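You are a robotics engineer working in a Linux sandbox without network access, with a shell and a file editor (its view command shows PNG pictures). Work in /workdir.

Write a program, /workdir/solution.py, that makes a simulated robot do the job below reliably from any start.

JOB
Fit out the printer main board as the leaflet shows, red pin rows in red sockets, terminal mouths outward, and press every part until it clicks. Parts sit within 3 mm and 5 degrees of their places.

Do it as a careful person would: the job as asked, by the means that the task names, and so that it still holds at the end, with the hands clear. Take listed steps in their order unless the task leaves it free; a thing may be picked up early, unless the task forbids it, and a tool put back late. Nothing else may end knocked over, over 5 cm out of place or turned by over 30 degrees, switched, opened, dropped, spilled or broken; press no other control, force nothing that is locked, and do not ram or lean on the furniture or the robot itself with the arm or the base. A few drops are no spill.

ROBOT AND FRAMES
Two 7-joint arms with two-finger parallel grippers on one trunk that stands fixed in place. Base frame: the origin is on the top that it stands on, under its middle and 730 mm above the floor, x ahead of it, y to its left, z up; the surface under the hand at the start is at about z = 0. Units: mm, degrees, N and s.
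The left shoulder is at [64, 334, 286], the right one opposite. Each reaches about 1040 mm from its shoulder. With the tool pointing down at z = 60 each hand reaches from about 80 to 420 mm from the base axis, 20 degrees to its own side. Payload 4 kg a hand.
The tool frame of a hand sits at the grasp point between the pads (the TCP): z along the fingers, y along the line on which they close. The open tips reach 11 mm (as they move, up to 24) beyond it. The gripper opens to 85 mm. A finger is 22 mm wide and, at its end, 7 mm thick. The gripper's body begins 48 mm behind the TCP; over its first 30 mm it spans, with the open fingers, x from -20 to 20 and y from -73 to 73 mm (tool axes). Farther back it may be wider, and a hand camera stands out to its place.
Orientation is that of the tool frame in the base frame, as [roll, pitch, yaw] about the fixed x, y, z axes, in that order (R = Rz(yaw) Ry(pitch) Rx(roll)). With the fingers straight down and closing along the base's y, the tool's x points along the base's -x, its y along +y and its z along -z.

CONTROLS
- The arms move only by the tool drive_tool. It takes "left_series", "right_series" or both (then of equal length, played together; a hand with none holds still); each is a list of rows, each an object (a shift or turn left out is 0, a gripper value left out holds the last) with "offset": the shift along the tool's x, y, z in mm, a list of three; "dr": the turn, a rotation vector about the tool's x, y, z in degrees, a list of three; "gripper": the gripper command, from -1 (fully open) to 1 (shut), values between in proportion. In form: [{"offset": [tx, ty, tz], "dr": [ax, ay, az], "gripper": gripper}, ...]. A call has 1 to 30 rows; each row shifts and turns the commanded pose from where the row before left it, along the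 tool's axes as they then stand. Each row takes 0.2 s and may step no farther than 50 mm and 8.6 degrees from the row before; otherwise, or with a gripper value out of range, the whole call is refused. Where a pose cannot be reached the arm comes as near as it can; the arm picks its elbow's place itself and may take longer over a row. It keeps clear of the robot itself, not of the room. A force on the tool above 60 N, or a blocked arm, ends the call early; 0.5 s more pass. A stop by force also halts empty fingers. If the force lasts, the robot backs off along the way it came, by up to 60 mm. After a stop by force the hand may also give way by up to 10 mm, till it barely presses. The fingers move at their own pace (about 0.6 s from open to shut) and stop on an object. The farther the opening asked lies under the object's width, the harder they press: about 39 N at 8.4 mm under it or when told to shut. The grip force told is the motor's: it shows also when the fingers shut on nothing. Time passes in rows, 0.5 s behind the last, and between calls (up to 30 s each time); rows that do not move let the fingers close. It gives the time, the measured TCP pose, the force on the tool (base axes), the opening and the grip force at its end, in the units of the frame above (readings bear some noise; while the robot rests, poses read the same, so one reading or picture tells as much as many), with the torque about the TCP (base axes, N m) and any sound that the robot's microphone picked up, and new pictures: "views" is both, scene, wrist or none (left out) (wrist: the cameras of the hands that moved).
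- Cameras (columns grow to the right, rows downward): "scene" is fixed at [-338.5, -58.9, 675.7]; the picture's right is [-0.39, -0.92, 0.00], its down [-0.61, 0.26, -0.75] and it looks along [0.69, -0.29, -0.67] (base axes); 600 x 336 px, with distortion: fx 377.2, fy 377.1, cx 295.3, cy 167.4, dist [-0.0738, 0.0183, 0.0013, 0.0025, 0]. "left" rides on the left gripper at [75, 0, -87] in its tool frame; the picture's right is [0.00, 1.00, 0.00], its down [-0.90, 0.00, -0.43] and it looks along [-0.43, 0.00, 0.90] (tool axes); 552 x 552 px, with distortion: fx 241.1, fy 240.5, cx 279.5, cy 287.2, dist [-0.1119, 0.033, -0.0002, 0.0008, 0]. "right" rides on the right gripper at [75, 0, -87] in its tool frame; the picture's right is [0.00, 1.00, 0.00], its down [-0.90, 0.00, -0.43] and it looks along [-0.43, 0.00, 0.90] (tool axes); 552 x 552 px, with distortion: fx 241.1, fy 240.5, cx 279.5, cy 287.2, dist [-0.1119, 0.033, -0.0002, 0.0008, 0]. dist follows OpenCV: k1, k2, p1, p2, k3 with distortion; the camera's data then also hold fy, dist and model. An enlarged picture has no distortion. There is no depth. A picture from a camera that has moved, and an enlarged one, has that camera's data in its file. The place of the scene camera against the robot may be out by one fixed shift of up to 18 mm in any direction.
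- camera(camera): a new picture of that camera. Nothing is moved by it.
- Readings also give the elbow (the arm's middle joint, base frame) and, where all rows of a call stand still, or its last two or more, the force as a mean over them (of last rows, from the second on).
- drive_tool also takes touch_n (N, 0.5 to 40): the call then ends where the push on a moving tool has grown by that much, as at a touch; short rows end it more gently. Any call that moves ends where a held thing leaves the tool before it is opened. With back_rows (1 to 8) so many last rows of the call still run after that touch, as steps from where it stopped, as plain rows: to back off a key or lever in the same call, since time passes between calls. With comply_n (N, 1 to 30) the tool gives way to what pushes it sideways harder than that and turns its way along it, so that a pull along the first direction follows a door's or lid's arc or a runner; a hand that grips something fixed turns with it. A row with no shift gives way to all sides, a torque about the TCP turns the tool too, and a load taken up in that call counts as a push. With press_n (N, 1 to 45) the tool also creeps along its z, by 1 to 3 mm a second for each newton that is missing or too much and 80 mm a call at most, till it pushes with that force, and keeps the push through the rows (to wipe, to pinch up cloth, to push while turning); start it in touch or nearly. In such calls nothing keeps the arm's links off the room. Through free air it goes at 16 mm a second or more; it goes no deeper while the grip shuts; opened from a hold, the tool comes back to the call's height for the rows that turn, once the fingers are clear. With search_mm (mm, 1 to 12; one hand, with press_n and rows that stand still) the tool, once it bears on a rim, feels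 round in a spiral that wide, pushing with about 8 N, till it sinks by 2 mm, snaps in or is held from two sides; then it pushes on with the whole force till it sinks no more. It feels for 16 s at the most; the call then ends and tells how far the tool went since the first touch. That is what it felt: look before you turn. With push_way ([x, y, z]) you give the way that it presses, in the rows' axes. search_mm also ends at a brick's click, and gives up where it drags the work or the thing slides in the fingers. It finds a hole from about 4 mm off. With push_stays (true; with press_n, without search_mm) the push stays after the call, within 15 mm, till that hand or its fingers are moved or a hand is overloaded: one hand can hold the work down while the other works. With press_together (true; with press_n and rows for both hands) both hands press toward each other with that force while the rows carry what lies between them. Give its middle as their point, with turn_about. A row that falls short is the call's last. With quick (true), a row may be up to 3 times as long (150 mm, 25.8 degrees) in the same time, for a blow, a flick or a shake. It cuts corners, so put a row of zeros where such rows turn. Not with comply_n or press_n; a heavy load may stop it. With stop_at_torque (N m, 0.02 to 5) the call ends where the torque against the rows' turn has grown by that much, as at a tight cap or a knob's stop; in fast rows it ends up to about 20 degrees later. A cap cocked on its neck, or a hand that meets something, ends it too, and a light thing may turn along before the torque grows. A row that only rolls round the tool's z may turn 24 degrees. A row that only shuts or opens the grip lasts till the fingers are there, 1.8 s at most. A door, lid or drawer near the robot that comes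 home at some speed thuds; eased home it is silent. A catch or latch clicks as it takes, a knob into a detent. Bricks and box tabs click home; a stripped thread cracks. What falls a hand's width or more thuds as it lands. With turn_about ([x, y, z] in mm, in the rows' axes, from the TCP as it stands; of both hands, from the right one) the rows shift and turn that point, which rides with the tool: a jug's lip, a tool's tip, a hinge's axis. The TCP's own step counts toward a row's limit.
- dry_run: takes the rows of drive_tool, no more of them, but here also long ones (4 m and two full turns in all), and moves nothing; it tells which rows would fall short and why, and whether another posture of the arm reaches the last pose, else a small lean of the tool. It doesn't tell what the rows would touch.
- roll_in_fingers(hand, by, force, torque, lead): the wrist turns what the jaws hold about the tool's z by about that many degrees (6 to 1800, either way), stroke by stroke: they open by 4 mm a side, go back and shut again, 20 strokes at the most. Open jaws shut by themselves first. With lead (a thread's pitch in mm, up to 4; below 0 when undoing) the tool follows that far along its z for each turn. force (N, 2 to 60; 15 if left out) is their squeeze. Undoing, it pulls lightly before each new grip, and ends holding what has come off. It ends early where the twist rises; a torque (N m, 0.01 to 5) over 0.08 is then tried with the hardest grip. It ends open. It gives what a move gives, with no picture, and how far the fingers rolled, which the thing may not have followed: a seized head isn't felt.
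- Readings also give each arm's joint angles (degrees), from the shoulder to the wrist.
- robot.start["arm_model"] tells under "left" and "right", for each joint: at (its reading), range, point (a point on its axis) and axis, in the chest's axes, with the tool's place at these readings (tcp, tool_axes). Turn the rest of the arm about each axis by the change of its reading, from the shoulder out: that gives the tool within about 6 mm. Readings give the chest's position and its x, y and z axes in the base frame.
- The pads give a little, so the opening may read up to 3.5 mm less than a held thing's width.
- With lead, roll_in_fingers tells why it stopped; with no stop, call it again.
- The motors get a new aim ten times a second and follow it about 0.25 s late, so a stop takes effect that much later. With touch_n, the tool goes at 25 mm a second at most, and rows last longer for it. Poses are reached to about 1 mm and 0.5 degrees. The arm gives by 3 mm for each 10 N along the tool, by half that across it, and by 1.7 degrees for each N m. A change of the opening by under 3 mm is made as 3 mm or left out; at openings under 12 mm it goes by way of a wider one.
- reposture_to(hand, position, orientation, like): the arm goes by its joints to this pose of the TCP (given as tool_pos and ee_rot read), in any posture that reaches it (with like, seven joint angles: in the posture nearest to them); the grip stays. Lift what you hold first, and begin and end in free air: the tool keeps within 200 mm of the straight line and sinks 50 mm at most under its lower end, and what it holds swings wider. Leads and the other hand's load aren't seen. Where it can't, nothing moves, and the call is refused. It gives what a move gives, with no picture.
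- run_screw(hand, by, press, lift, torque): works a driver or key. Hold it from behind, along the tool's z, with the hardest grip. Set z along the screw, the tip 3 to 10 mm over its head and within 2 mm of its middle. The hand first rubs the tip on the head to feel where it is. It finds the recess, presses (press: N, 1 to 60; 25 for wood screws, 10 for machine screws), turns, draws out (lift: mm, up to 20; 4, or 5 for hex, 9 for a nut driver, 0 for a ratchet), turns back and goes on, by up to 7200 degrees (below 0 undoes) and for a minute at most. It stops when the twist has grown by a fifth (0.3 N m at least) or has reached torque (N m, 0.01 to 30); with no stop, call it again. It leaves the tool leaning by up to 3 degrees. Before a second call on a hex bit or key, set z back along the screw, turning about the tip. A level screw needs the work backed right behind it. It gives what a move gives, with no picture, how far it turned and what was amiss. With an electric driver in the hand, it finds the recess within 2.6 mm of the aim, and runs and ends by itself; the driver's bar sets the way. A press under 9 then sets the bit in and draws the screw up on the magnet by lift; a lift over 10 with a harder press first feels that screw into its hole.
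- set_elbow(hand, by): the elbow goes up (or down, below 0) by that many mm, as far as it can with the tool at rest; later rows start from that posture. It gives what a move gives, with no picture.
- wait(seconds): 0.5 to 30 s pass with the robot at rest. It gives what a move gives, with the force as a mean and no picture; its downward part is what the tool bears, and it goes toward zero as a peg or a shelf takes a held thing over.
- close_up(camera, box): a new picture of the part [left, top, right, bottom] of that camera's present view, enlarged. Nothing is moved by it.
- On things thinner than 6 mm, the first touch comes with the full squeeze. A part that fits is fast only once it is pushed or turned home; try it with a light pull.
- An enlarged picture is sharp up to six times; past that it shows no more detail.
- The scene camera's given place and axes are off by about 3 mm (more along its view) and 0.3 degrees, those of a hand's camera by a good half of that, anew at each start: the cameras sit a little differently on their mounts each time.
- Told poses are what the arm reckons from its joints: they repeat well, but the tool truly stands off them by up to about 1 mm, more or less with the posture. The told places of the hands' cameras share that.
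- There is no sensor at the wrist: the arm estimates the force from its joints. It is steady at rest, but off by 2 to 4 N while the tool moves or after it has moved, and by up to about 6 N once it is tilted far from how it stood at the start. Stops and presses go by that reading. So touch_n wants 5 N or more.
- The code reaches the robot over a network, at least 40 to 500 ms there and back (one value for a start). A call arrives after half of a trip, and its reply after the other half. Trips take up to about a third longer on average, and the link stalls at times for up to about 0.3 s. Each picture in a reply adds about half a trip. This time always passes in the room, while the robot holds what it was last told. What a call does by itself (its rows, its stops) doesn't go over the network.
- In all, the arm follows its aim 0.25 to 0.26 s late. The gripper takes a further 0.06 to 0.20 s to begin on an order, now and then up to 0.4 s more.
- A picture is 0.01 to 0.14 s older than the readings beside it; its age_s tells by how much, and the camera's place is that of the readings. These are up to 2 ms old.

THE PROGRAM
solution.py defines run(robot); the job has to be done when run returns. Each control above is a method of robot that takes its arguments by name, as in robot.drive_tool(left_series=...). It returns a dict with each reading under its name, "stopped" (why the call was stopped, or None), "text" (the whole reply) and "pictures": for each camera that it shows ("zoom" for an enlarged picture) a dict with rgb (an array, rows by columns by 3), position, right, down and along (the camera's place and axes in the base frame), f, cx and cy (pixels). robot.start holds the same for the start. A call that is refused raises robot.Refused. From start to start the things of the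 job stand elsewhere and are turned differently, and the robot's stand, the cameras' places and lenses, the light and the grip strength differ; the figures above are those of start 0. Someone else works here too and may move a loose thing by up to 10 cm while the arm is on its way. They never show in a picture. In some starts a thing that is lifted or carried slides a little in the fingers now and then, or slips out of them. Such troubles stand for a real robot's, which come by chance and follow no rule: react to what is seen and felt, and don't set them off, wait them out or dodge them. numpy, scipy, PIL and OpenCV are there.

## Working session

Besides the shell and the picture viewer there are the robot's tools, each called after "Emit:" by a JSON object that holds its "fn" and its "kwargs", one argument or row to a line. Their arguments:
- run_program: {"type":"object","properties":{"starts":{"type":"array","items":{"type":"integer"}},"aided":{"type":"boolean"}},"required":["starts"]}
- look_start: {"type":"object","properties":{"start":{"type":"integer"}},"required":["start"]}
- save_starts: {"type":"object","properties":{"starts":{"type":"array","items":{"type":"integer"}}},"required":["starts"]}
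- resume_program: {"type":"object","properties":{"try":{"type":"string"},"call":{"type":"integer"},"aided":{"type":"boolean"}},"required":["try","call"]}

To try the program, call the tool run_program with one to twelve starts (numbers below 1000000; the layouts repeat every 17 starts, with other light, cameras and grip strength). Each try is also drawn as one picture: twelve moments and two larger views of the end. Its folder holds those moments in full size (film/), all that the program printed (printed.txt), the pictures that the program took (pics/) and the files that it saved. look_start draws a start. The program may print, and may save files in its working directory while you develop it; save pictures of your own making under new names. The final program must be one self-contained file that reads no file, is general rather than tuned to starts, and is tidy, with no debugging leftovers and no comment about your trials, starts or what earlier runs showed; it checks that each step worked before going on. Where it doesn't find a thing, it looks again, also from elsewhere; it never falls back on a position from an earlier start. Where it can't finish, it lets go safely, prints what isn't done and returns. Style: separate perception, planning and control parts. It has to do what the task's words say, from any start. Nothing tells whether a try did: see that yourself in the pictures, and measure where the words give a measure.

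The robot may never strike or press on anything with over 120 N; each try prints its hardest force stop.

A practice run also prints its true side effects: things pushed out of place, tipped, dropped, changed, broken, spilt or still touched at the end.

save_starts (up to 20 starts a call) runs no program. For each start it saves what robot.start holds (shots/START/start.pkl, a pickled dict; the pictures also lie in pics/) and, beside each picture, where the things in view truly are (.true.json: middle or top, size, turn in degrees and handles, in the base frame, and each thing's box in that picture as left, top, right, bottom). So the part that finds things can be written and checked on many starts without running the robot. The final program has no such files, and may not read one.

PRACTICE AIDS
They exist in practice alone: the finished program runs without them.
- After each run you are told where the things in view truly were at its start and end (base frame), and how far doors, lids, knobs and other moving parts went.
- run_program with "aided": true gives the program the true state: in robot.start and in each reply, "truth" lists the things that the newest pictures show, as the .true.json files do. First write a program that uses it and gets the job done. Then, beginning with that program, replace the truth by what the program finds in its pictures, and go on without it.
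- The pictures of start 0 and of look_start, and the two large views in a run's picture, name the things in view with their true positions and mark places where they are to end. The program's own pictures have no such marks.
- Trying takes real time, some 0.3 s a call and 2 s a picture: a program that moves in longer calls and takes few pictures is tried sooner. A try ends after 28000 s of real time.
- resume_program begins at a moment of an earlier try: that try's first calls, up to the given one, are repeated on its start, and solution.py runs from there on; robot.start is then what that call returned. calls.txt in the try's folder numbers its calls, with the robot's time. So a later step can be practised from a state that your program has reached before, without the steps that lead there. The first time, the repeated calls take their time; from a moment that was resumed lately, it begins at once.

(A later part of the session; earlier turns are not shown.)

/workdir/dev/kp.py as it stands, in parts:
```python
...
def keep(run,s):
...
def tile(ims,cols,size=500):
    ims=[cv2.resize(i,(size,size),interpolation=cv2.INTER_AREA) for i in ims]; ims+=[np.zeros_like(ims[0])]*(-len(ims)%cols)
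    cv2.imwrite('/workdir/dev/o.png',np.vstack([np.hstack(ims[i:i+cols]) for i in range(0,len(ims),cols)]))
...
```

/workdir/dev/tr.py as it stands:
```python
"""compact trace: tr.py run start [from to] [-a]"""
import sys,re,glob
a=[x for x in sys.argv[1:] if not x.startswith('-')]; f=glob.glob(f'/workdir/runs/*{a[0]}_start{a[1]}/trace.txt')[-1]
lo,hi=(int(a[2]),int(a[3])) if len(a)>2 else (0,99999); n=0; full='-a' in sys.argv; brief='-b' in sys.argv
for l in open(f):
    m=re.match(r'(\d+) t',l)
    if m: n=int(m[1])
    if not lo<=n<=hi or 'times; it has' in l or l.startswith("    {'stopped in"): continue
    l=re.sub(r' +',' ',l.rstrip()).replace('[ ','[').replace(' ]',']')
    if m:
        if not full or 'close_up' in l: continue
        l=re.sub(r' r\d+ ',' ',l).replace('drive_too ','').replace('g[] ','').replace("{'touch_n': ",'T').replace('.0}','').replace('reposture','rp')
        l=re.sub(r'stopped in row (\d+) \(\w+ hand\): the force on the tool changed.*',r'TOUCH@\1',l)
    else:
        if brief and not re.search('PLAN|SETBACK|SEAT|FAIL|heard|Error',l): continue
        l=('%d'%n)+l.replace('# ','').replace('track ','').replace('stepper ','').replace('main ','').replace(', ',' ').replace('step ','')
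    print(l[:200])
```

View /workdir/dev/o.png

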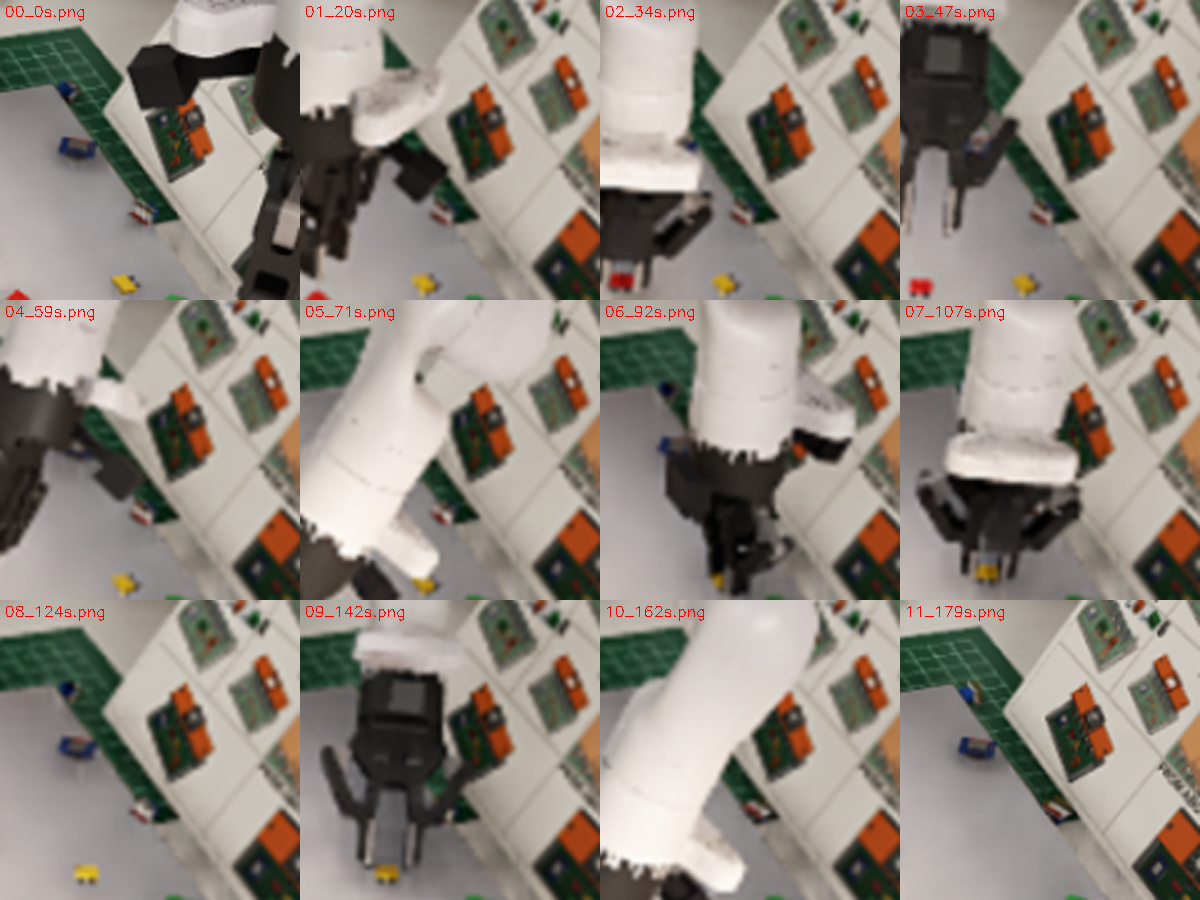

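```bash
cd /workdir && cat src/25_fit.py
```

```text
# ======================================================================
# Perception: the pose of a known shape
# ======================================================================

WORTH = {BLACK: (1, 1.2), GREY: (0.1, 0.6), WHITE: (0.2, 1)}     # of a pixel that has, or lacks, such a common colour


def nudged(T, step, about):
    """The pose T, shifted by step[:3] and turned by the rotation vector step[3:] about a point."""
    R = Rotation.from_rotvec(step[3:]).as_matrix()
    return frame(R, step[:3] + about - R @ about) @ T


class Evidence:
    """For each pixel of a view near a place, how much it speaks for each colour of a shape."""

    def __init__(self, view, shape, place, others=Boxes()):
        self.view, self.shape = view, shape
        self.scale = float(view.scale(place))
        self.grain = max(1.0, self.scale * shape.radius / 50)
        self.corner = view.project(place) - 100 * self.grain
        grid = (self.corner + np.stack(np.meshgrid(np.arange(201), np.arange(201)), -1) * self.grain).astype(np.float32)
        rgb = cv2.remap(cv2.GaussianBlur(view.smooth, (0, 0), self.grain / 3), grid, None, cv2.INTER_LINEAR)
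        hidden = view.covered(view.fingers + others)
        known = cv2.remap((~hidden).astype(np.uint8), grid, None, cv2.INTER_NEAREST) > 0
        known[[0, -1]] = known[:, [0, -1]] = False
        self.weights = np.zeros((WHITE + 1, 201, 201), np.float32)
        self.likeness = np.zeros((WHITE + 1, 201, 201), np.float32)
        for colour in set(shape.colours):
            like = likeness(rgb, colour)
            for_it, against = WORTH.get(colour, (2, 2))
            self.likeness[colour] = np.where(known, like, np.nan)
            self.weights[colour] = known * (like * for_it - (1 - like) * against)

    def blurred(self, millimetres):
        sigma = millimetres * self.scale / self.grain
        return np.array([cv2.GaussianBlur(w, (0, 0), sigma) if w.any() else w for w in self.weights])

    def patch(self, colour, place, radius):
        """The pixel in the middle of a colour's patch of about a radius near a place, and the patch's area."""
        like, cells = np.nan_to_num(self.likeness[colour]), np.stack(np.meshgrid(np.arange(201), np.arange(201)), -1)
        middle, cell = (self.view.project(place) - self.corner) / self.grain, self.grain / self.scale
        for _ in range(8):
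            mass = like * (np.linalg.norm(cells - middle, axis=2) * cell < radius) + 1e-9
            middle = np.tensordot(mass, cells, 2) / mass.sum()
        return self.corner + middle * self.grain, mass.sum() * cell ** 2

    def showing(self, rotations, places):
        """How large each point of the shape's skin shows, for many rotations and places."""
        _, areas, _, shows = self.shape.skin
        toward = (unit(self.view.eye - places)[..., None, :] @ rotations)[:, 0].astype(np.float32)
        return np.maximum(toward @ areas.T.astype(np.float32), 0) * shows[np.argmax(toward @ DIRECTIONS.T, axis=1)]

    def scores(self, weights, rotations, places):
        """How well the shape explains the view, for many rotations and places of its middle."""
        points, _, colours, _ = self.shape.skin
        view, seen = self.view, self.showing(rotations, places)
        R = (view.pose[:3, :3].T @ rotations).astype(np.float32)
        middle = view.local(places).astype(np.float32)
        p = R @ (points - self.shape.middle).T.astype(np.float32) + middle[..., None]
        scale = np.float32(view.f) / np.maximum(p[:, 2], 10)
        u, v = (np.clip((p[:, i] * scale + np.float32(view.centre[i] - self.corner[i])) / np.float32(self.grain) + 0.5,
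                        0, 200).astype(np.int32) for i in (0, 1))
        return np.sum(weights.ravel()[(colours * 201 + v) * 201 + u] * seen * scale ** 2, axis=1) / self.scale ** 2

    def verdict(self, T, blockers):
        """The exact score of one pose, and the share of its visible surface that has the right colour."""
        cells = np.stack(np.meshgrid(np.arange(201), np.arange(201)), -1).reshape(-1, 2)
        pixels = self.corner + cells * self.grain
        near = np.linalg.norm(pixels - self.view.project(apply(T, self.shape.middle)), axis=1)
        some = near < self.shape.radius * self.scale * 1.1
        cells, rays = cells[some], self.view.rays(pixels[some])
        ranges, colours = self.shape.first_hits(apply(inverse(T), self.view.eye), rays @ T[:3, :3])
        hit = colours != OPEN
        if len(blockers):
            hit[hit] = blockers.entries(self.view.eye, rays[hit]).min(axis=1) > ranges[hit] - 0.8
        index = colours[hit], cells[hit, 1], cells[hit, 0]
        like = self.likeness[index]
        like = like[np.isfinite(like)]
        return self.weights[index].sum() * (self.grain / self.scale) ** 2, like.mean() if len(like) > 30 else np.nan


def centred_on(colour, shape, evidence, rotations, place):
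    """For each rotation, where the shape's middle is if its colour makes the patch that is seen near a place."""
    points, _, colours, _ = shape.skin
    own = points[colours == colour] - shape.middle
    radius = 1.1 * np.linalg.norm(own - own.mean(axis=0), axis=1).max()
    A, b = np.eye(3) * 0.01, np.tile(place * 0.01, (len(rotations), 1))
    for e in evidence:
        pixel, area = e.patch(colour, place, radius)
        if area > 6:
            seen = e.showing(rotations, place)[:, colours == colour] + 1e-6
            offsets = (rotations @ (seen @ own / seen.sum(axis=1, keepdims=True))[..., None])[..., 0]
            across = np.eye(3) - np.outer(*[e.view.rays(pixel)] * 2)
            A, b = A + across, b + (e.view.eye - offsets) @ across
    return b @ np.linalg.inv(A)


def scored(evidence, weights, R, p):
    """How well a shape explains all views, for many rotations and places of its middle."""
    return np.concatenate([sum(e.scores(w, R[i:i + 600], p[i:i + 600]) for e, w in zip(evidence, weights))
                           for i in range(0, len(R), 600)])


def distinct(kind, R, p, score, count, degrees):
    """The best of some rotations and places that differ from each other."""
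    kept, left = [], np.argsort(-score)
    while len(kept) < count and len(left):
        kept.append(left[0])
        nearness = np.einsum("nij,kij->nk", R[left], R[left[0]] @ np.array(kind.alike)).max(axis=1)
        apart = np.linalg.norm(p[left] - p[left[0]], axis=1) > kind.shape.radius / 3
        left = left[(nearness < 1 + 2 * np.cos(np.radians(degrees))) | apart]
    return R[kept], p[kept], score[kept]


def placed(kind, evidence, rotations, place):
    """Some rotations, each with the places of the middle that the kind's colours suggest, and their scores."""
    R = np.tile(rotations, (len(kind.marks), 1, 1))
    p = np.concatenate([centred_on(colour, kind.shape, evidence, rotations, place) for colour in kind.marks])
    return R, p, scored(evidence, [e.blurred(kind.shape.radius / 10) for e in evidence], R, p)


def resting_poses(kind, evidence, place):
    """The few poses of a thing that lies on one of its sides which explain the views' colours best."""
    rotations = np.concatenate([UPRIGHT @ aligning(rest, Z) for rest in kind.rests])
    R, p, _ = distinct(kind, *placed(kind, evidence, rotations, place), 10, 25)
    return [frame(r, middle - r @ kind.shape.middle) for r, middle in zip(R, p)]


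def rough_poses(kind, evidence, place):
    """The few poses of a thing that lies in any way which explain the views' colours best."""
    random, shape = np.random.default_rng(2), kind.shape
    size, slack = shape.radius, 0.9 + shape.radius / 22
    R, p, score = placed(kind, evidence, kind.ways, place)
    for count, apart, blur, rounds in ((48, 17, size / 14, ((slack, 7), (slack / 2, 7), (slack / 3, 5))),
                                       (14, 20, size / 30, ((0.8, 5), (0.5, 4), (0.4, 3), (0.3, 2), (0.2, 1.5)))):
        R, p, score = distinct(kind, R, p, score, count, apart)
        weights, tries, rows = [e.blurred(blur) for e in evidence], 40, np.arange(len(R))
        for step, degrees in rounds:
            shifts = random.normal(0, step, (len(R), tries, 3))
            spins = random.normal(0, np.radians(degrees), (len(R), tries, 3))
            shifts[:, 0] = spins[:, 0] = 0

            def varied(shifts, spins):
                turned = Rotation.from_rotvec(spins.reshape(-1, 3)).as_matrix().reshape(len(R), -1, 3, 3) @ R[:, None]
                places = p[:, None] + shifts
                scores = scored(evidence, weights, turned.reshape(-1, 3, 3), places.reshape(-1, 3))
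                return turned, places, scores.reshape(len(R), -1)

            order = np.argsort(-varied(shifts, spins)[2], axis=1)
            picks = [[a[rows[:, None], order[:, :n]].mean(axis=1) for n in (1, 3, 8)] for a in (shifts, spins)]
            turned, places, scores = varied(*(np.stack(pick, axis=1) for pick in picks))
            best = scores.argmax(axis=1)
            R, p, score = turned[rows, best], places[rows, best], scores[rows, best]
    R, p, score = distinct(kind, R, p, score, 5, 15)
    return [frame(r, middle - r @ shape.middle) for r, middle in zip(R, p)]


class Outline:
    """The edges of a shape that should show in a view, and where they are found."""

    def __init__(self, shape, T, view, reach, blockers):
        eye = apply(inverse(T), view.eye)
        points = apply(T, shape.edge_points)
        pixels = view.project(points)
        along = (view.project(points + 0.1 * shape.edge_ways @ T[:3, :3].T) - pixels) * 10
        sight = shape.edge_probes - eye
        distance = np.linalg.norm(sight, axis=1)
        i = np.nonzero(view.inside(pixels, 6) & (np.linalg.norm(along, axis=1) > 0.25 * view.scale(points)))[0]
        i = i[shape.first_hits(eye, unit(sight[i]))[0] > distance[i]]
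        if len(blockers):
            i = i[blockers.entries(view.eye, unit(points[i] - view.eye)).min(axis=1) > distance[i] - 0.8]
        self.expected, self.view = len(i), view
        self.points, self.weights = np.zeros((0, 3)), np.zeros(0)
        if not len(i):
            return
        pixels, along = pixels[i], unit(along[i])
        across = along[:, ::-1] * (1, -1)
        sides = [shape.first_hits(eye, view.rays(pixels + way * across) @ T[:3, :3])[1] for way in (-1.5, 1.5)]
        weights = np.where(sides[0] == sides[1], 0.3, 1.0)
        weights *= np.where((sides[0] == GOLD) | (sides[1] == GOLD), 0.2 if reach < 1 else 0.01, 1)
        offsets, quality = self.search(view.smooth, pixels, along, across, sides, weights,
                                       max(reach * float(np.median(view.scale(points[i]))), 1.5))
        self.expected = weights.sum()
        found = quality > 0
        self.points, self.across = shape.edge_points[i[found]], across[found]
        self.pixels, self.weights = (pixels + offsets[:, None] * across)[found], (weights * quality)[found]

    @staticmethod
    def search(picture, pixels, along, across, sides, weights, reach):
        """For each edge point, the offset of the step in colour that fits it best, and how well."""
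        steps = np.arange(-np.ceil(reach) - 2.5, np.ceil(reach) + 2.6, 0.5)
        line = pixels[:, None] + steps[:, None] * across[:, None]
        profile = sum(cv2.remap(picture, (line + k * along[:, None]).astype(np.float32), None, cv2.INTER_LINEAR,
                                borderMode=cv2.BORDER_REPLICATE) for k in (-1.5, 0, 1.5)) / 3
        root = np.sqrt(profile + 0.05)
        slope = np.linalg.norm(root[:, 4:] - root[:, :-4], axis=2)[:, 1:-1]
        middle = slope[:, 1:-1]
        quality = (middle >= slope[:, 2:]) * (middle > slope[:, :-2]) * ramp(middle, 0.055, 0.07)
        ends = profile[:, :-8], profile[:, 8:]
        for own, other, here, there in ((*sides, *ends), (*sides[::-1], *ends[::-1])):
            for colour in set(own) - {OPEN}:
                rows = own == colour
                doubt = 0.1 if colour in HUES and colour != GREEN else 0.4
                quality[rows] *= doubt + (1 - doubt) * likeness(here[rows], colour)
                rows &= (other != colour) & (colour in HUES)
                if rows.any():
                    quality[rows] *= 1 - 0.7 * likeness(there[rows], colour)
        worth, steps = quality * np.sqrt(middle), steps[4:-4]
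        shifts = np.array(list(itertools.product(np.linspace(-reach, reach, 13), repeat=2)))
        near = np.max(worth[:, None] * np.exp(-((steps - steps[:, None]) / max(reach / 4, 0.7)) ** 2), axis=2)
        columns = np.clip(np.round((across @ shifts.T - steps[0]) * 2), 0, len(steps) - 1).astype(int)
        votes = weights @ np.take_along_axis(near, columns, axis=1)
        common = across @ shifts[np.argmax(votes * np.exp(-np.sum(shifts ** 2, axis=1) / (3 * reach) ** 2))]
        best = np.argmax(worth * np.exp(-((steps - common[:, None]) / max(reach * 0.7, 1.5)) ** 2), axis=1)
        rows = np.arange(len(best))
        a, b, c = (slope[rows, best + k] for k in range(3))
        return steps[best] + np.clip(0.25 * (a - c) / np.minimum(a - 2 * b + c, -1e-9), -0.3, 0.3), quality[rows, best]

    def misfit(self, T):
        """The points at a pose, their misses in mm, and the ways in which these grow."""
        view, points = self.view, apply(T, self.points)
        local = view.local(points)
        misses = np.sum((view.project(points) - self.pixels) * self.across, axis=1) * local[:, 2] / view.f
        depthwise = -np.sum(self.across * local[:, :2], axis=1) / local[:, 2]
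        return points, misses, np.column_stack([self.across, depthwise]) @ view.pose[:3, :3].T

    def equations(self, T, about, tolerance):
        """Normal equations for a small step of the pose about a point."""
        if len(self.points) < 4:
            return np.zeros((6, 6)), np.zeros(6)
        points, misses, ways = self.misfit(T)
        blur = np.hypot(0.05, 0.4 / np.median(self.view.scale(points)))
        weights = self.weights / (1 + (misses / max(tolerance, blur)) ** 2) ** 2
        weights *= min(1.0, 20 / weights.sum()) / blur ** 2
        J = np.hstack([ways, np.cross(points - about, ways)])
        return J.T @ (J * weights[:, None]), -J.T @ (misses * weights)

    def support(self, T):
        """The share of the expected edges that is found in place."""
        if len(self.points) < 4:
            return 0.0
        points, misses, _ = self.misfit(T)
        limit = np.hypot(0.2, 1.2 / self.view.scale(points))
        return float(np.sum(self.weights / (1 + (misses / limit) ** 4)) / self.expected)


def weight_of(millimetres, degrees):
    """The 6 x 6 weight of a step of a pose that is known to so much along and about each axis."""
    return np.diag(np.concatenate([np.broadcast_to(millimetres, 3), np.radians(np.broadcast_to(degrees, 3))]) ** -2.0)


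def step_between(Ta, Tb, point):
    """The step from one pose to another about a point that rides with them."""
    return np.concatenate([apply(Tb, point) - apply(Ta, point),
                           Rotation.from_matrix(Tb[:3, :3] @ Ta[:3, :3].T).as_rotvec()])


def view_weight(view, place, radius, astray):
    """How far one view can be trusted at best: its place may be astray, and a thing's size tells little of its range."""
    spread = np.linalg.inv(weight_of(astray, np.hypot(0.12, 6 / radius)))
    spread[:3, :3] += np.outer(*[(place - view.eye) * 0.2 / radius] * 2)
    return np.linalg.inv(spread)


class Fit:
    """A pose fitted to the edges in some views, with its weight and the share of the edges that agree.

    Each view may see the thing a small step off the common pose. A prior is a pose with the weight of a step
    away from it.
    """

    def __init__(self, shape, T, views, reaches=(1.2, 0.7, 0.4), blockers=Boxes(), prior=None):
        about = apply(T, shape.middle)
        trusts = [view_weight(view, about, shape.radius, 0.2 if len(views) == 1 else 0.5) for view in views]
        asides, seeming = np.zeros((len(views), 6)), [T] * len(views)
        for reach in reaches:
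            outlines = [Outline(shape, own, view, reach, view.fingers + blockers) for view, own in zip(views, seeming)]
            for tolerance in (reach, reach / 2, reach / 3):
                H, g = map(np.array, zip(*(outline.equations(own, about, tolerance) for outline, own in zip(outlines, seeming))))
                g = g[..., None] + H @ asides[..., None]
                loose = np.linalg.inv(H + trusts)
                self.weight = A = np.sum(H - H @ loose @ H, axis=0)
                b = np.sum(g - H @ loose @ g, axis=0)[:, 0]
                if prior is not None:
                    A, b = A + prior[1], b + prior[1] @ step_between(T, prior[0], shape.middle)
                step = np.linalg.solve(A + weight_of(4 * reach, np.degrees(4 * reach / shape.radius)), b)
                T, asides = nudged(T, step, about), (loose @ (g - H @ step[:, None]))[..., 0]
                about = apply(T, shape.middle)
                seeming = [nudged(T, aside, about) for aside in asides]
        expected = [outline.expected for outline in outlines]
        found = [outline.support(own) for outline, own in zip(outlines, seeming)]
        self.pose, self.support = T, float(np.dot(found, expected) / max(sum(expected), 8))


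def mount_error(shape, views, fits):
    """How a hand's camera sits off its told place, from the poses that one thing seems to have in its views."""
    seeming = [view.told @ inverse(view.pose) @ fit.pose for view, fit in zip(views, fits)]
    middle = apply(seeming[0], shape.middle)
    A, b = np.zeros((12, 12)), np.zeros(12)
    A[:6, :6], A[6:, 6:] = weight_of(50, 20), weight_of(1.7, 0.2)
    for view, fit, T in zip(views, fits, seeming):
        R, weight = view.pose[:3, :3], fit.weight * ramp(fit.support, 0.25, 0.15)
        J = np.hstack([np.eye(6), -np.block([[R, np.cross(R.T, middle - view.eye).T], [np.zeros((3, 3)), R]])])
        A, b = A + J.T @ weight @ J, b + J.T @ weight @ step_between(seeming[0], T, shape.middle)
    return nudged(np.eye(4), np.linalg.solve(A, b)[6:], np.zeros(3))
```

```bash
cd /workdir && cat src/27_find.py | sed -n 1,135p; cd dev; python3 tr.py 021 4 | grep "rec yellow\|SETBACK" | tail -22 | cut -c1-150
```

```text
class Sighting:
    """A thing of a kind at a fitted pose, judged by its colours and its edges."""

    def __init__(self, kind, fit, evidence, blockers=Boxes()):
        self.kind, self.pose, self.support = kind, fit.pose, fit.support
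        scores, shares = np.array([e.verdict(fit.pose, blockers) for e in evidence]).T
        self.score = scores.sum()
        self.match = float(np.mean(shares[np.isfinite(shares)])) if np.isfinite(shares).any() else 0.0
        self.merit = max(self.score, 1) * fit.support ** 1.5
        self.clear = True           # whether it stands out from its twins

    @property
    def credible(self):
        return self.match > 0.6 and self.support > 0.38

    @property
    def sure(self):
        return self.match > 0.65 and self.support > 0.56

    @property
    def as_expected(self):
        """Less proof is needed for a thing that is where it should be."""
        return self.support > 0.18 and self.match > 0.2 and self.match + self.support > 0.68


def recognise(kind, views, place, others=Boxes()):
    """The best sighting of a kind of thing near a place; other things are neither it nor see-through."""
    shape = kind.shape
    evidence = [Evidence(view, shape, place, others.grown(0.5)) for view in views]
    reaches = (min(shape.radius / 5, 5), min(shape.radius / 7, 3), 1.5, 1, 0.6, 0.4)

    def sighted(T):
        return Sighting(kind, Fit(shape, T, views, reaches, others), evidence)

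    def best_of(poses, *earlier):
        return max([*map(sighted, poses), *earlier], key=lambda sighting: sighting.merit)

    best = best_of(rough_poses(kind, evidence, place))
    if best.match > 0.55 and not best.sure:
        best = best_of(resting_poses(kind, evidence, place), best)
    for degrees in (25, 15):
        if best.match > 0.55 and best.support > 0.25 and not best.sure:
            middle = apply(best.pose, shape.middle)
            best = best_of([nudged(best.pose, np.append(np.zeros(3), np.radians(degrees) * axis), middle)
                            for axis in spread_directions(10)], best)
    for twin in kind.twins:
        pair = sorted([best, sighted(best.pose @ twin)], key=lambda sighting: -sighting.merit)
        if np.allclose(twin[:3, 2], Z):
            pair.sort(key=lambda sighting: -sighting.score)
            pair[0].clear = pair[0].score - pair[1].score > 20
        best = pair[0]
    return best


def track(kind, T, view, axes, sway, others, steps=None):
    """A thing as one view shows it near the pose T, from which it may have slid and turned in a plane.

    The plane's normal is the last of the axes. The sway is how far the thing is commonly off along each of them, by
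    how many degrees it tips out of the plane, and by how many it turns in it. The more it is to have moved, the
    more proof that takes. A thing that cannot slide about is looked for only at some steps along the axes.
    """
    shape, middle = kind.shape, apply(T, kind.shape.middle)
    evidence = Evidence(view, shape, middle)

    def sighted(start, millimetres, degrees):
        both = np.kron(np.eye(2), axes)
        prior = T, both @ weight_of(millimetres, (sway[3], sway[3], degrees)) @ both.T
        return Sighting(kind, Fit(shape, start, [view], (2.2, 1.3, 0.7, 0.4), others, prior), [evidence], others)

    def searched(degrees, spins):
        slides = np.array(list(itertools.product(*[np.linspace(-1, 1, 13)] * 2, spins)))
        R = Rotation.from_rotvec(np.outer(slides[:, 2] * min(9 / shape.radius, 0.6), axes[:, 2])).as_matrix()
        places = middle + 9 * slides[:, :2] @ axes[:, :2].T
        scores = scored([evidence], [evidence.blurred(0.9)], R @ T[:3, :3], places)
        i = np.argmax(scores - 0.1 * np.abs(scores.max()) * np.sum(slides ** 2, axis=1))
        return sighted(frame(R[i]) @ moved(T, places[i] @ R[i] - middle), (4, 4, sway[2]), degrees)

    if steps is not None:
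        return max((sighted(moved(T, axes @ step), sway[:3], sway[4]) for step in steps),
                   key=lambda sighting: sighting.support * sighting.match)
    near = sighted(T, sway[:3], sway[4])
    still = np.linalg.norm(apply(near.pose, shape.middle) - middle) < 1.2
    if still and near.sure:
        return near
    doubt = 1.5 if still else 1.0
    options = [(near, 1), (searched(sway[4], [0]), doubt), (searched(20, np.linspace(-1, 1, 11)), 1.4 * doubt)]
    return max((option for option in options if option[0] is near or option[0].credible),
               key=lambda option: option[0].merit / option[1])[0]


def find_shifted(kind, T, views, riders):
    """A large flat thing, with some boxes that ride on it, which has slid and turned a little from the pose T."""
    shape, grid = kind.shape, np.array(list(itertools.product(np.linspace(-1, 1, 13), repeat=3)))
    evidence = [Evidence(view, shape, apply(T, shape.middle)) for view in views]
    for reach, degrees in ((36, 24), (7, 5)):
        R, places = turns(2, np.radians(degrees * grid[:, 2])) @ T[:3, :3], apply(T, shape.middle) + reach * grid * (1, 1, 0)
        i = np.argmax(scored(evidence, [e.blurred(reach / 7) for e in evidence], R, places))
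        T = frame(R[i], places[i] - R[i] @ shape.middle)
    return Sighting(kind, Fit(shape, T, views, (3, 2, 1, 0.6, 0.4), riders.at(T)), evidence, riders.at(T))


def lined_up(shape, T, view, reach, others=Boxes()):
    """The pose T, shifted across a view to where the shape's colours fit best."""
    middle = apply(T, shape.middle)
    evidence = Evidence(view, shape, middle, others)
    steps = np.linspace(-reach, reach, 21)
    shifts = np.array(list(itertools.product(steps, steps))) @ aligning(Z, middle - view.eye)[:, :2].T
    scores = evidence.scores(evidence.blurred(reach / 8), np.tile(T[:3, :3], (len(shifts), 1, 1)), middle + shifts)
    return moved(T, shifts[np.argmax(scores)])


def calibrate(views, T):
    """From views of the main board by one hand, that camera's mount error and the board's pose."""
    shape, error = BOARD.shape, np.eye(4)
    for reach in (8, 3):
        fits = [Fit(shape, lined_up(shape, T, view, reach), [view], (3, 2, 1, 0.6, 0.4),
                    prior=(T, weight_of(5, (1, 1, 2)))) for view in views]
        error = mount_error(shape, views, fits)
        for view in views:
            view.correct(error)
        joint = Fit(shape, T, views, (3, 1.5, 0.8, 0.4))
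        T = joint.pose
    return error, joint


# ======================================================================
# Perception: the bench as a whole
# ======================================================================

def find_work_board(views):
    """The pose whose outline follows the work board's wooden rim best, and the share of it that does."""
    length, width, height = WORK_BOARD_SIZE
    u, v = np.meshgrid(np.arange(-80, 800.0), np.arange(-300, 330.0))
454 rec yellow fuse 2 [381. 10. 16.] m 0.25 s 0.13 True err [3.81 -4.44 -23.31] tilt 63/87
460 rec yellow fuse 2 [371. -1. 16.] m 0.17 s 0.16 True err [-7.23 5.58 -25.51] tilt 106/87
464 rec yellow fuse 2 [251. 119. 16.] m 0.06 s 0.04 True err [26.64 158.74 -17.7] tilt 38/1
474 SETBACK no yellow fuse shows
480 rec yellow fuse 2 [156. 117. 16.] m 0.04 s 0.08 True err [-43.83 219.13 -21.77] tilt 73/1
486 rec yellow fuse 2 [379. 5. 16.] m 0.14 s 0.10 True err [4.26 -10. -15.15] tilt 89/87
490 rec yellow fuse 2 [303. 114. 16.] m 0.15 s 0.06 True err [15.32 127. -23.51] tilt 82/87
496 rec yellow fuse 2 [202. 116. 16.] m 0.07 s 0.05 True err [-8.62 188.65 -19.66] tilt 116/1
518 rec yellow fuse 2 [381. 10. 16.] m 0.16 s 0.16 True err [-3.46 3.9 -3.77] tilt 92/87
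524 rec yellow fuse 2 [310. 118. 16.] m 0.25 s 0.14 True err [17.04 122.74 -7.91] tilt 116/87
534 SETBACK no yellow fuse shows
540 rec yellow fuse 2 [157. 117. 16.] m 0.07 s 0.14 True err [-44.96 220.39 -23.77] tilt 100/1
544 rec yellow fuse 2 [289. 115. 16.] m 0.22 s 0.16 True err [-17.92 158.91 -195.13] tilt 32/87
550 rec yellow fuse 2 [223. 115. 16.] m 0.04 s 0.12 True err [2.21 175.77 -26.61] tilt 83/1
558 rec yellow fuse 2 [377. 5. 16.] m 0.16 s 0.25 True err [-8.52 -4.13 -21.93] tilt 61/87
562 rec yellow fuse 2 [199. 117. 16.] m 0.08 s 0.06 True err [-11.7 192.32 -31.12] tilt 63/1
583 rec yellow fuse 2 [381. 10. 16.] m 0.22 s 0.11 True err [-11.1 -4.01 -18.29] tilt 117/87
589 rec yellow fuse 2 [371. -1. 16.] m 0.16 s 0.14 True err [-6.91 5.71 -18.86] tilt 111/87
593 rec yellow fuse 2 [479. 117. 16.] m 0.21 s 0.07 True err [144.16 -3.17 -12.46] tilt 109/87
598 rec yellow fuse 2 [248. 119. 16.] m 0.14 s 0.12 True err [14.01 157.89 -17.6] tilt 76/1
609 SETBACK no yellow fuse shows
615 rec yellow fuse 2 [155. 117. 16.] m 0.04 s 0.10 True err [-50.34 223.71 -13.25] tilt 92/1
```

```bash
cd /workdir/dev && export OMP_NUM_THREADS=1 && python3 - <<'E'
from kp import *
K=keep('021',4); ims=[]
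for x in K:
    if x[1]=='rec' and x[0] in (454,518,486):
        print(x[0],x[3],len(x[5]))
        for v in x[4]: ims.append(cv2.cvtColor(np.ascontiguousarray(v.rgb),cv2.COLOR_RGB2BGR))
tile(ims,3,400)
E
sed -n 1,100p ../src/20_view.py
```

```text
454 [ 276.88 -262.18   16.  ] 30
486 [ 271.1  -264.42   16.  ] 30
518 [ 277.08 -262.25   16.  ] 30
# ======================================================================
# Perception: pictures and colours
# ======================================================================

# colour: hue, its spread, least saturation, least brightness
HUES = {RED: (0, 11, 0.32, 0.07), ORANGE: (23.5, 11.5, 0.28, 0.08), YELLOW: (50, 11, 0.36, 0.20),
        GOLD: (42, 14, 0.33, 0.08), LIME: (129, 12, 0.28, 0.07), GREEN: (140, 22, 0.17, 0.04),
        BLUE: (217, 14, 0.50, 0.08), NAVY: (225, 16, 0.34, 0.08)}


def ramp(value, middle, width):
    return np.clip((value - middle) / width + 0.5, 0, 1)


class View:
    """A picture without distortion, with the pose of the camera that took it."""

    def __init__(self, rgb, f, cx, cy, told, mount_error, opening):
        self.rgb, self.f, self.centre = rgb, float(f), np.array([cx, cy], float)
        self.told, self.opening = told, opening
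        self.tool = told @ inverse(CAMERA_MOUNT)
        self.fingers = finger_boxes(opening).grown(0.4).at(self.tool)
        self.arms = self.fingers    # all of the robot that may show
        self.correct(mount_error)

    def correct(self, mount_error):
        self.pose = self.told @ mount_error
        self.eye = self.pose[:3, 3]

    def local(self, points):
        return (np.asarray(points, float) - self.eye) @ self.pose[:3, :3]

    def project(self, points):
        p = self.local(points)
        return self.centre + self.f * p[..., :2] / np.maximum(p[..., 2:], 1e-3)

    def rays(self, pixels):
        xy = (np.asarray(pixels, float) - self.centre) / self.f
        return unit(np.concatenate([xy, np.ones(xy.shape[:-1] + (1,))], axis=-1) @ self.pose[:3, :3].T)

    def on_level(self, pixels, z):
        """Where the pixels' rays meet the level z."""
        rays = self.rays(pixels)
        return self.eye + rays * ((z - self.eye[2]) / np.minimum(rays[..., 2:], -1e-3))

    def inside(self, pixels, border=0):
        rows, columns = self.rgb.shape[:2]
        u, v = pixels[..., 0], pixels[..., 1]
        return (u >= border) & (v >= border) & (u <= columns - 1 - border) & (v <= rows - 1 - border)

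    def scale(self, point):
        """Pixels to the millimetre at a point."""
        return self.f / self.local(point)[..., 2]

    def covered(self, boxes):
        """Mask of the pixels that boxes in front of the camera cover."""
        rows, columns = self.rgb.shape[:2]
        pixels = np.stack(np.meshgrid(np.arange(1, columns, 3), np.arange(1, rows, 3)), axis=-1)
        rays = self.rays(pixels.reshape(-1, 2))
        mask = np.zeros(len(rays), bool)
        for i, (middle, half) in enumerate(zip(boxes.middle - self.eye, boxes.half)):
            toward = np.nonzero((rays @ middle) ** 2 >= middle @ middle - half @ half)[0]
            mask[toward] |= np.isfinite(boxes[[i]].entries(self.eye, rays[toward])[:, 0])
        return cv2.resize(mask.reshape(pixels.shape[:2]).astype(np.uint8), (columns, rows), interpolation=cv2.INTER_NEAREST) > 0

    def smooth(self):
        """The picture with less grain, and with its light parts at a standard brightness."""
        picture = cv2.GaussianBlur(self.rgb.astype(np.float32) / 255, (0, 0), 0.7)
        return picture * np.float32(np.clip(0.75 / np.percentile(picture[::4, ::4].max(axis=2), 80), 0.85, 1.5))

    def sample(self, picture, points):
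        """A picture's values where points in space show, and whether they show in it at all."""
        pixels = self.project(points)
        shown = self.inside(pixels) & (self.local(points)[..., 2] > 10)
        u, v = np.moveaxis(np.where(shown[..., None], pixels + 0.5, 0).astype(int), -1, 0)
        return picture[v, u], shown


def likeness(rgb, colour):
    """From 0 to 1, how much each pixel looks like a colour."""
    hsv = cv2.cvtColor(np.ascontiguousarray(rgb, np.float32).reshape(-1, 1, 3), cv2.COLOR_RGB2HSV)
    hue, saturation, value = np.moveaxis(hsv.reshape(np.shape(rgb)), -1, 0)
    if colour in HUES:
        middle, spread, pale, dark = HUES[colour]
        if colour in (ORANGE, YELLOW):
            hue = hue - 20 * (value - 0.65)     # these turn yellower in bright light
        off = np.abs((hue - middle + 180) % 360 - 180)
        return ramp(-off, -spread, 6) * ramp(saturation, pale, 0.16) * ramp(value, dark, dark)
    if colour == BLACK:
        return ramp(-value, -0.40, 0.16) * ramp(-saturation * value, -0.09, 0.06)
    return ramp(-saturation, -0.24, 0.12) * ramp(value, 0.3 if colour == GREY else 0.42, 0.2)


def camera_pose(picture):
    axes = np.stack([picture["right"], picture["down"], picture["along"]], axis=1)
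    return frame(Rotation.from_matrix(axes).as_matrix(), picture["position"])
```

```bash
cd /workdir; ls; ls dev src; wc -l src/*.py; cat solution.py
```

```text
dev
pics
runs
shots
solution.py
src
start0
v
dev:
__pycache__
a.txt
b.txt
b3_0.pkl
b3_7.pkl
board.pkl
board2.pkl
build.py
cal.pkl
cal_0.pkl
cal_8.pkl
cat0.py
collect.py
dbg.py
dim2.py
dim_bridge.pkl
dim_driver.pkl
dim_fan.pkl
dim_green.pkl
dim_orange.pkl
dim_radio.pkl
dim_red.pkl
dim_yellow.pkl
dims.py
e1.py
e2.py
e3.py
e4.py
e5.py
e6.py
e7.py
e8.py
e9.py
ed.py
explore.py
fake.py
go.py
go0.sh
kp.py
lib.py
loc_0.pkl
loc_8.pkl
log.py
m_board.py
m_board2.py
m_board3.py
m_parts.py
m_parts2.py
mk2.py
mkworld.py
mon.sh
mon.txt
o.png
pl_a.txt
poses.pkl
probe1.py
rep0.py
see0.py
sheet.py
src_bak1
src_bak2
src_bak3
src_bak4
src_bak5
src_bak6
st.py
t1.py
t10.py
t11.py
t12.py
t13.py
t14.py
t15.py
t16.py
t17.py
t18.py
t19.py
t2.py
t20.py
t21.py
t22.py
t23.py
t24.py
t25.py
t26.py
t27.py
t28.py
t29.py
t3.py
t30.py
t31.py
t32.py
t33.py
t34.py
t35.py
t36.py
t37.py
t38.py
t4.py
t5.py
t6.py
t7.py
t8.py
t9.py
t_board.py
t_col.py
t_leads.py
t_leaf.py
t_park.py
t_plan.py
t_surv.py
tf.py
top.py
tr.py
ts.py
tt.py
util.py
vw.py
worlds

src:
00_head.py
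05_boxes.py
07_shape.py
10_robot.py
12_parts.py
20_view.py
25_fit.py
27_find.py
30_world.py
40_kin.py
45_motion.py
47_sight.py
50_grips.py
55_plan.py
60_arm.py
65_crew.py
70_scout.py
80_handler.py
90_job.py
    95 src/00_head.py
    88 src/05_boxes.py
    79 src/07_shape.py
    67 src/10_robot.py
   134 src/12_parts.py
    99 src/20_view.py
   306 src/25_fit.py
   259 src/27_find.py
   126 src/30_world.py
    70 src/40_kin.py
   189 src/45_motion.py
    50 src/47_sight.py
   184 src/50_grips.py
   340 src/55_plan.py
   178 src/60_arm.py
    74 src/65_crew.py
   158 src/70_scout.py
   266 src/80_handler.py
    81 src/90_job.py
  2843 total
import sys; sys.path.insert(0,'/workdir/dev')
from go import go
def run(robot): go(robot, plans={s:[6,7] for s in range(17)}, limit=3600)
```

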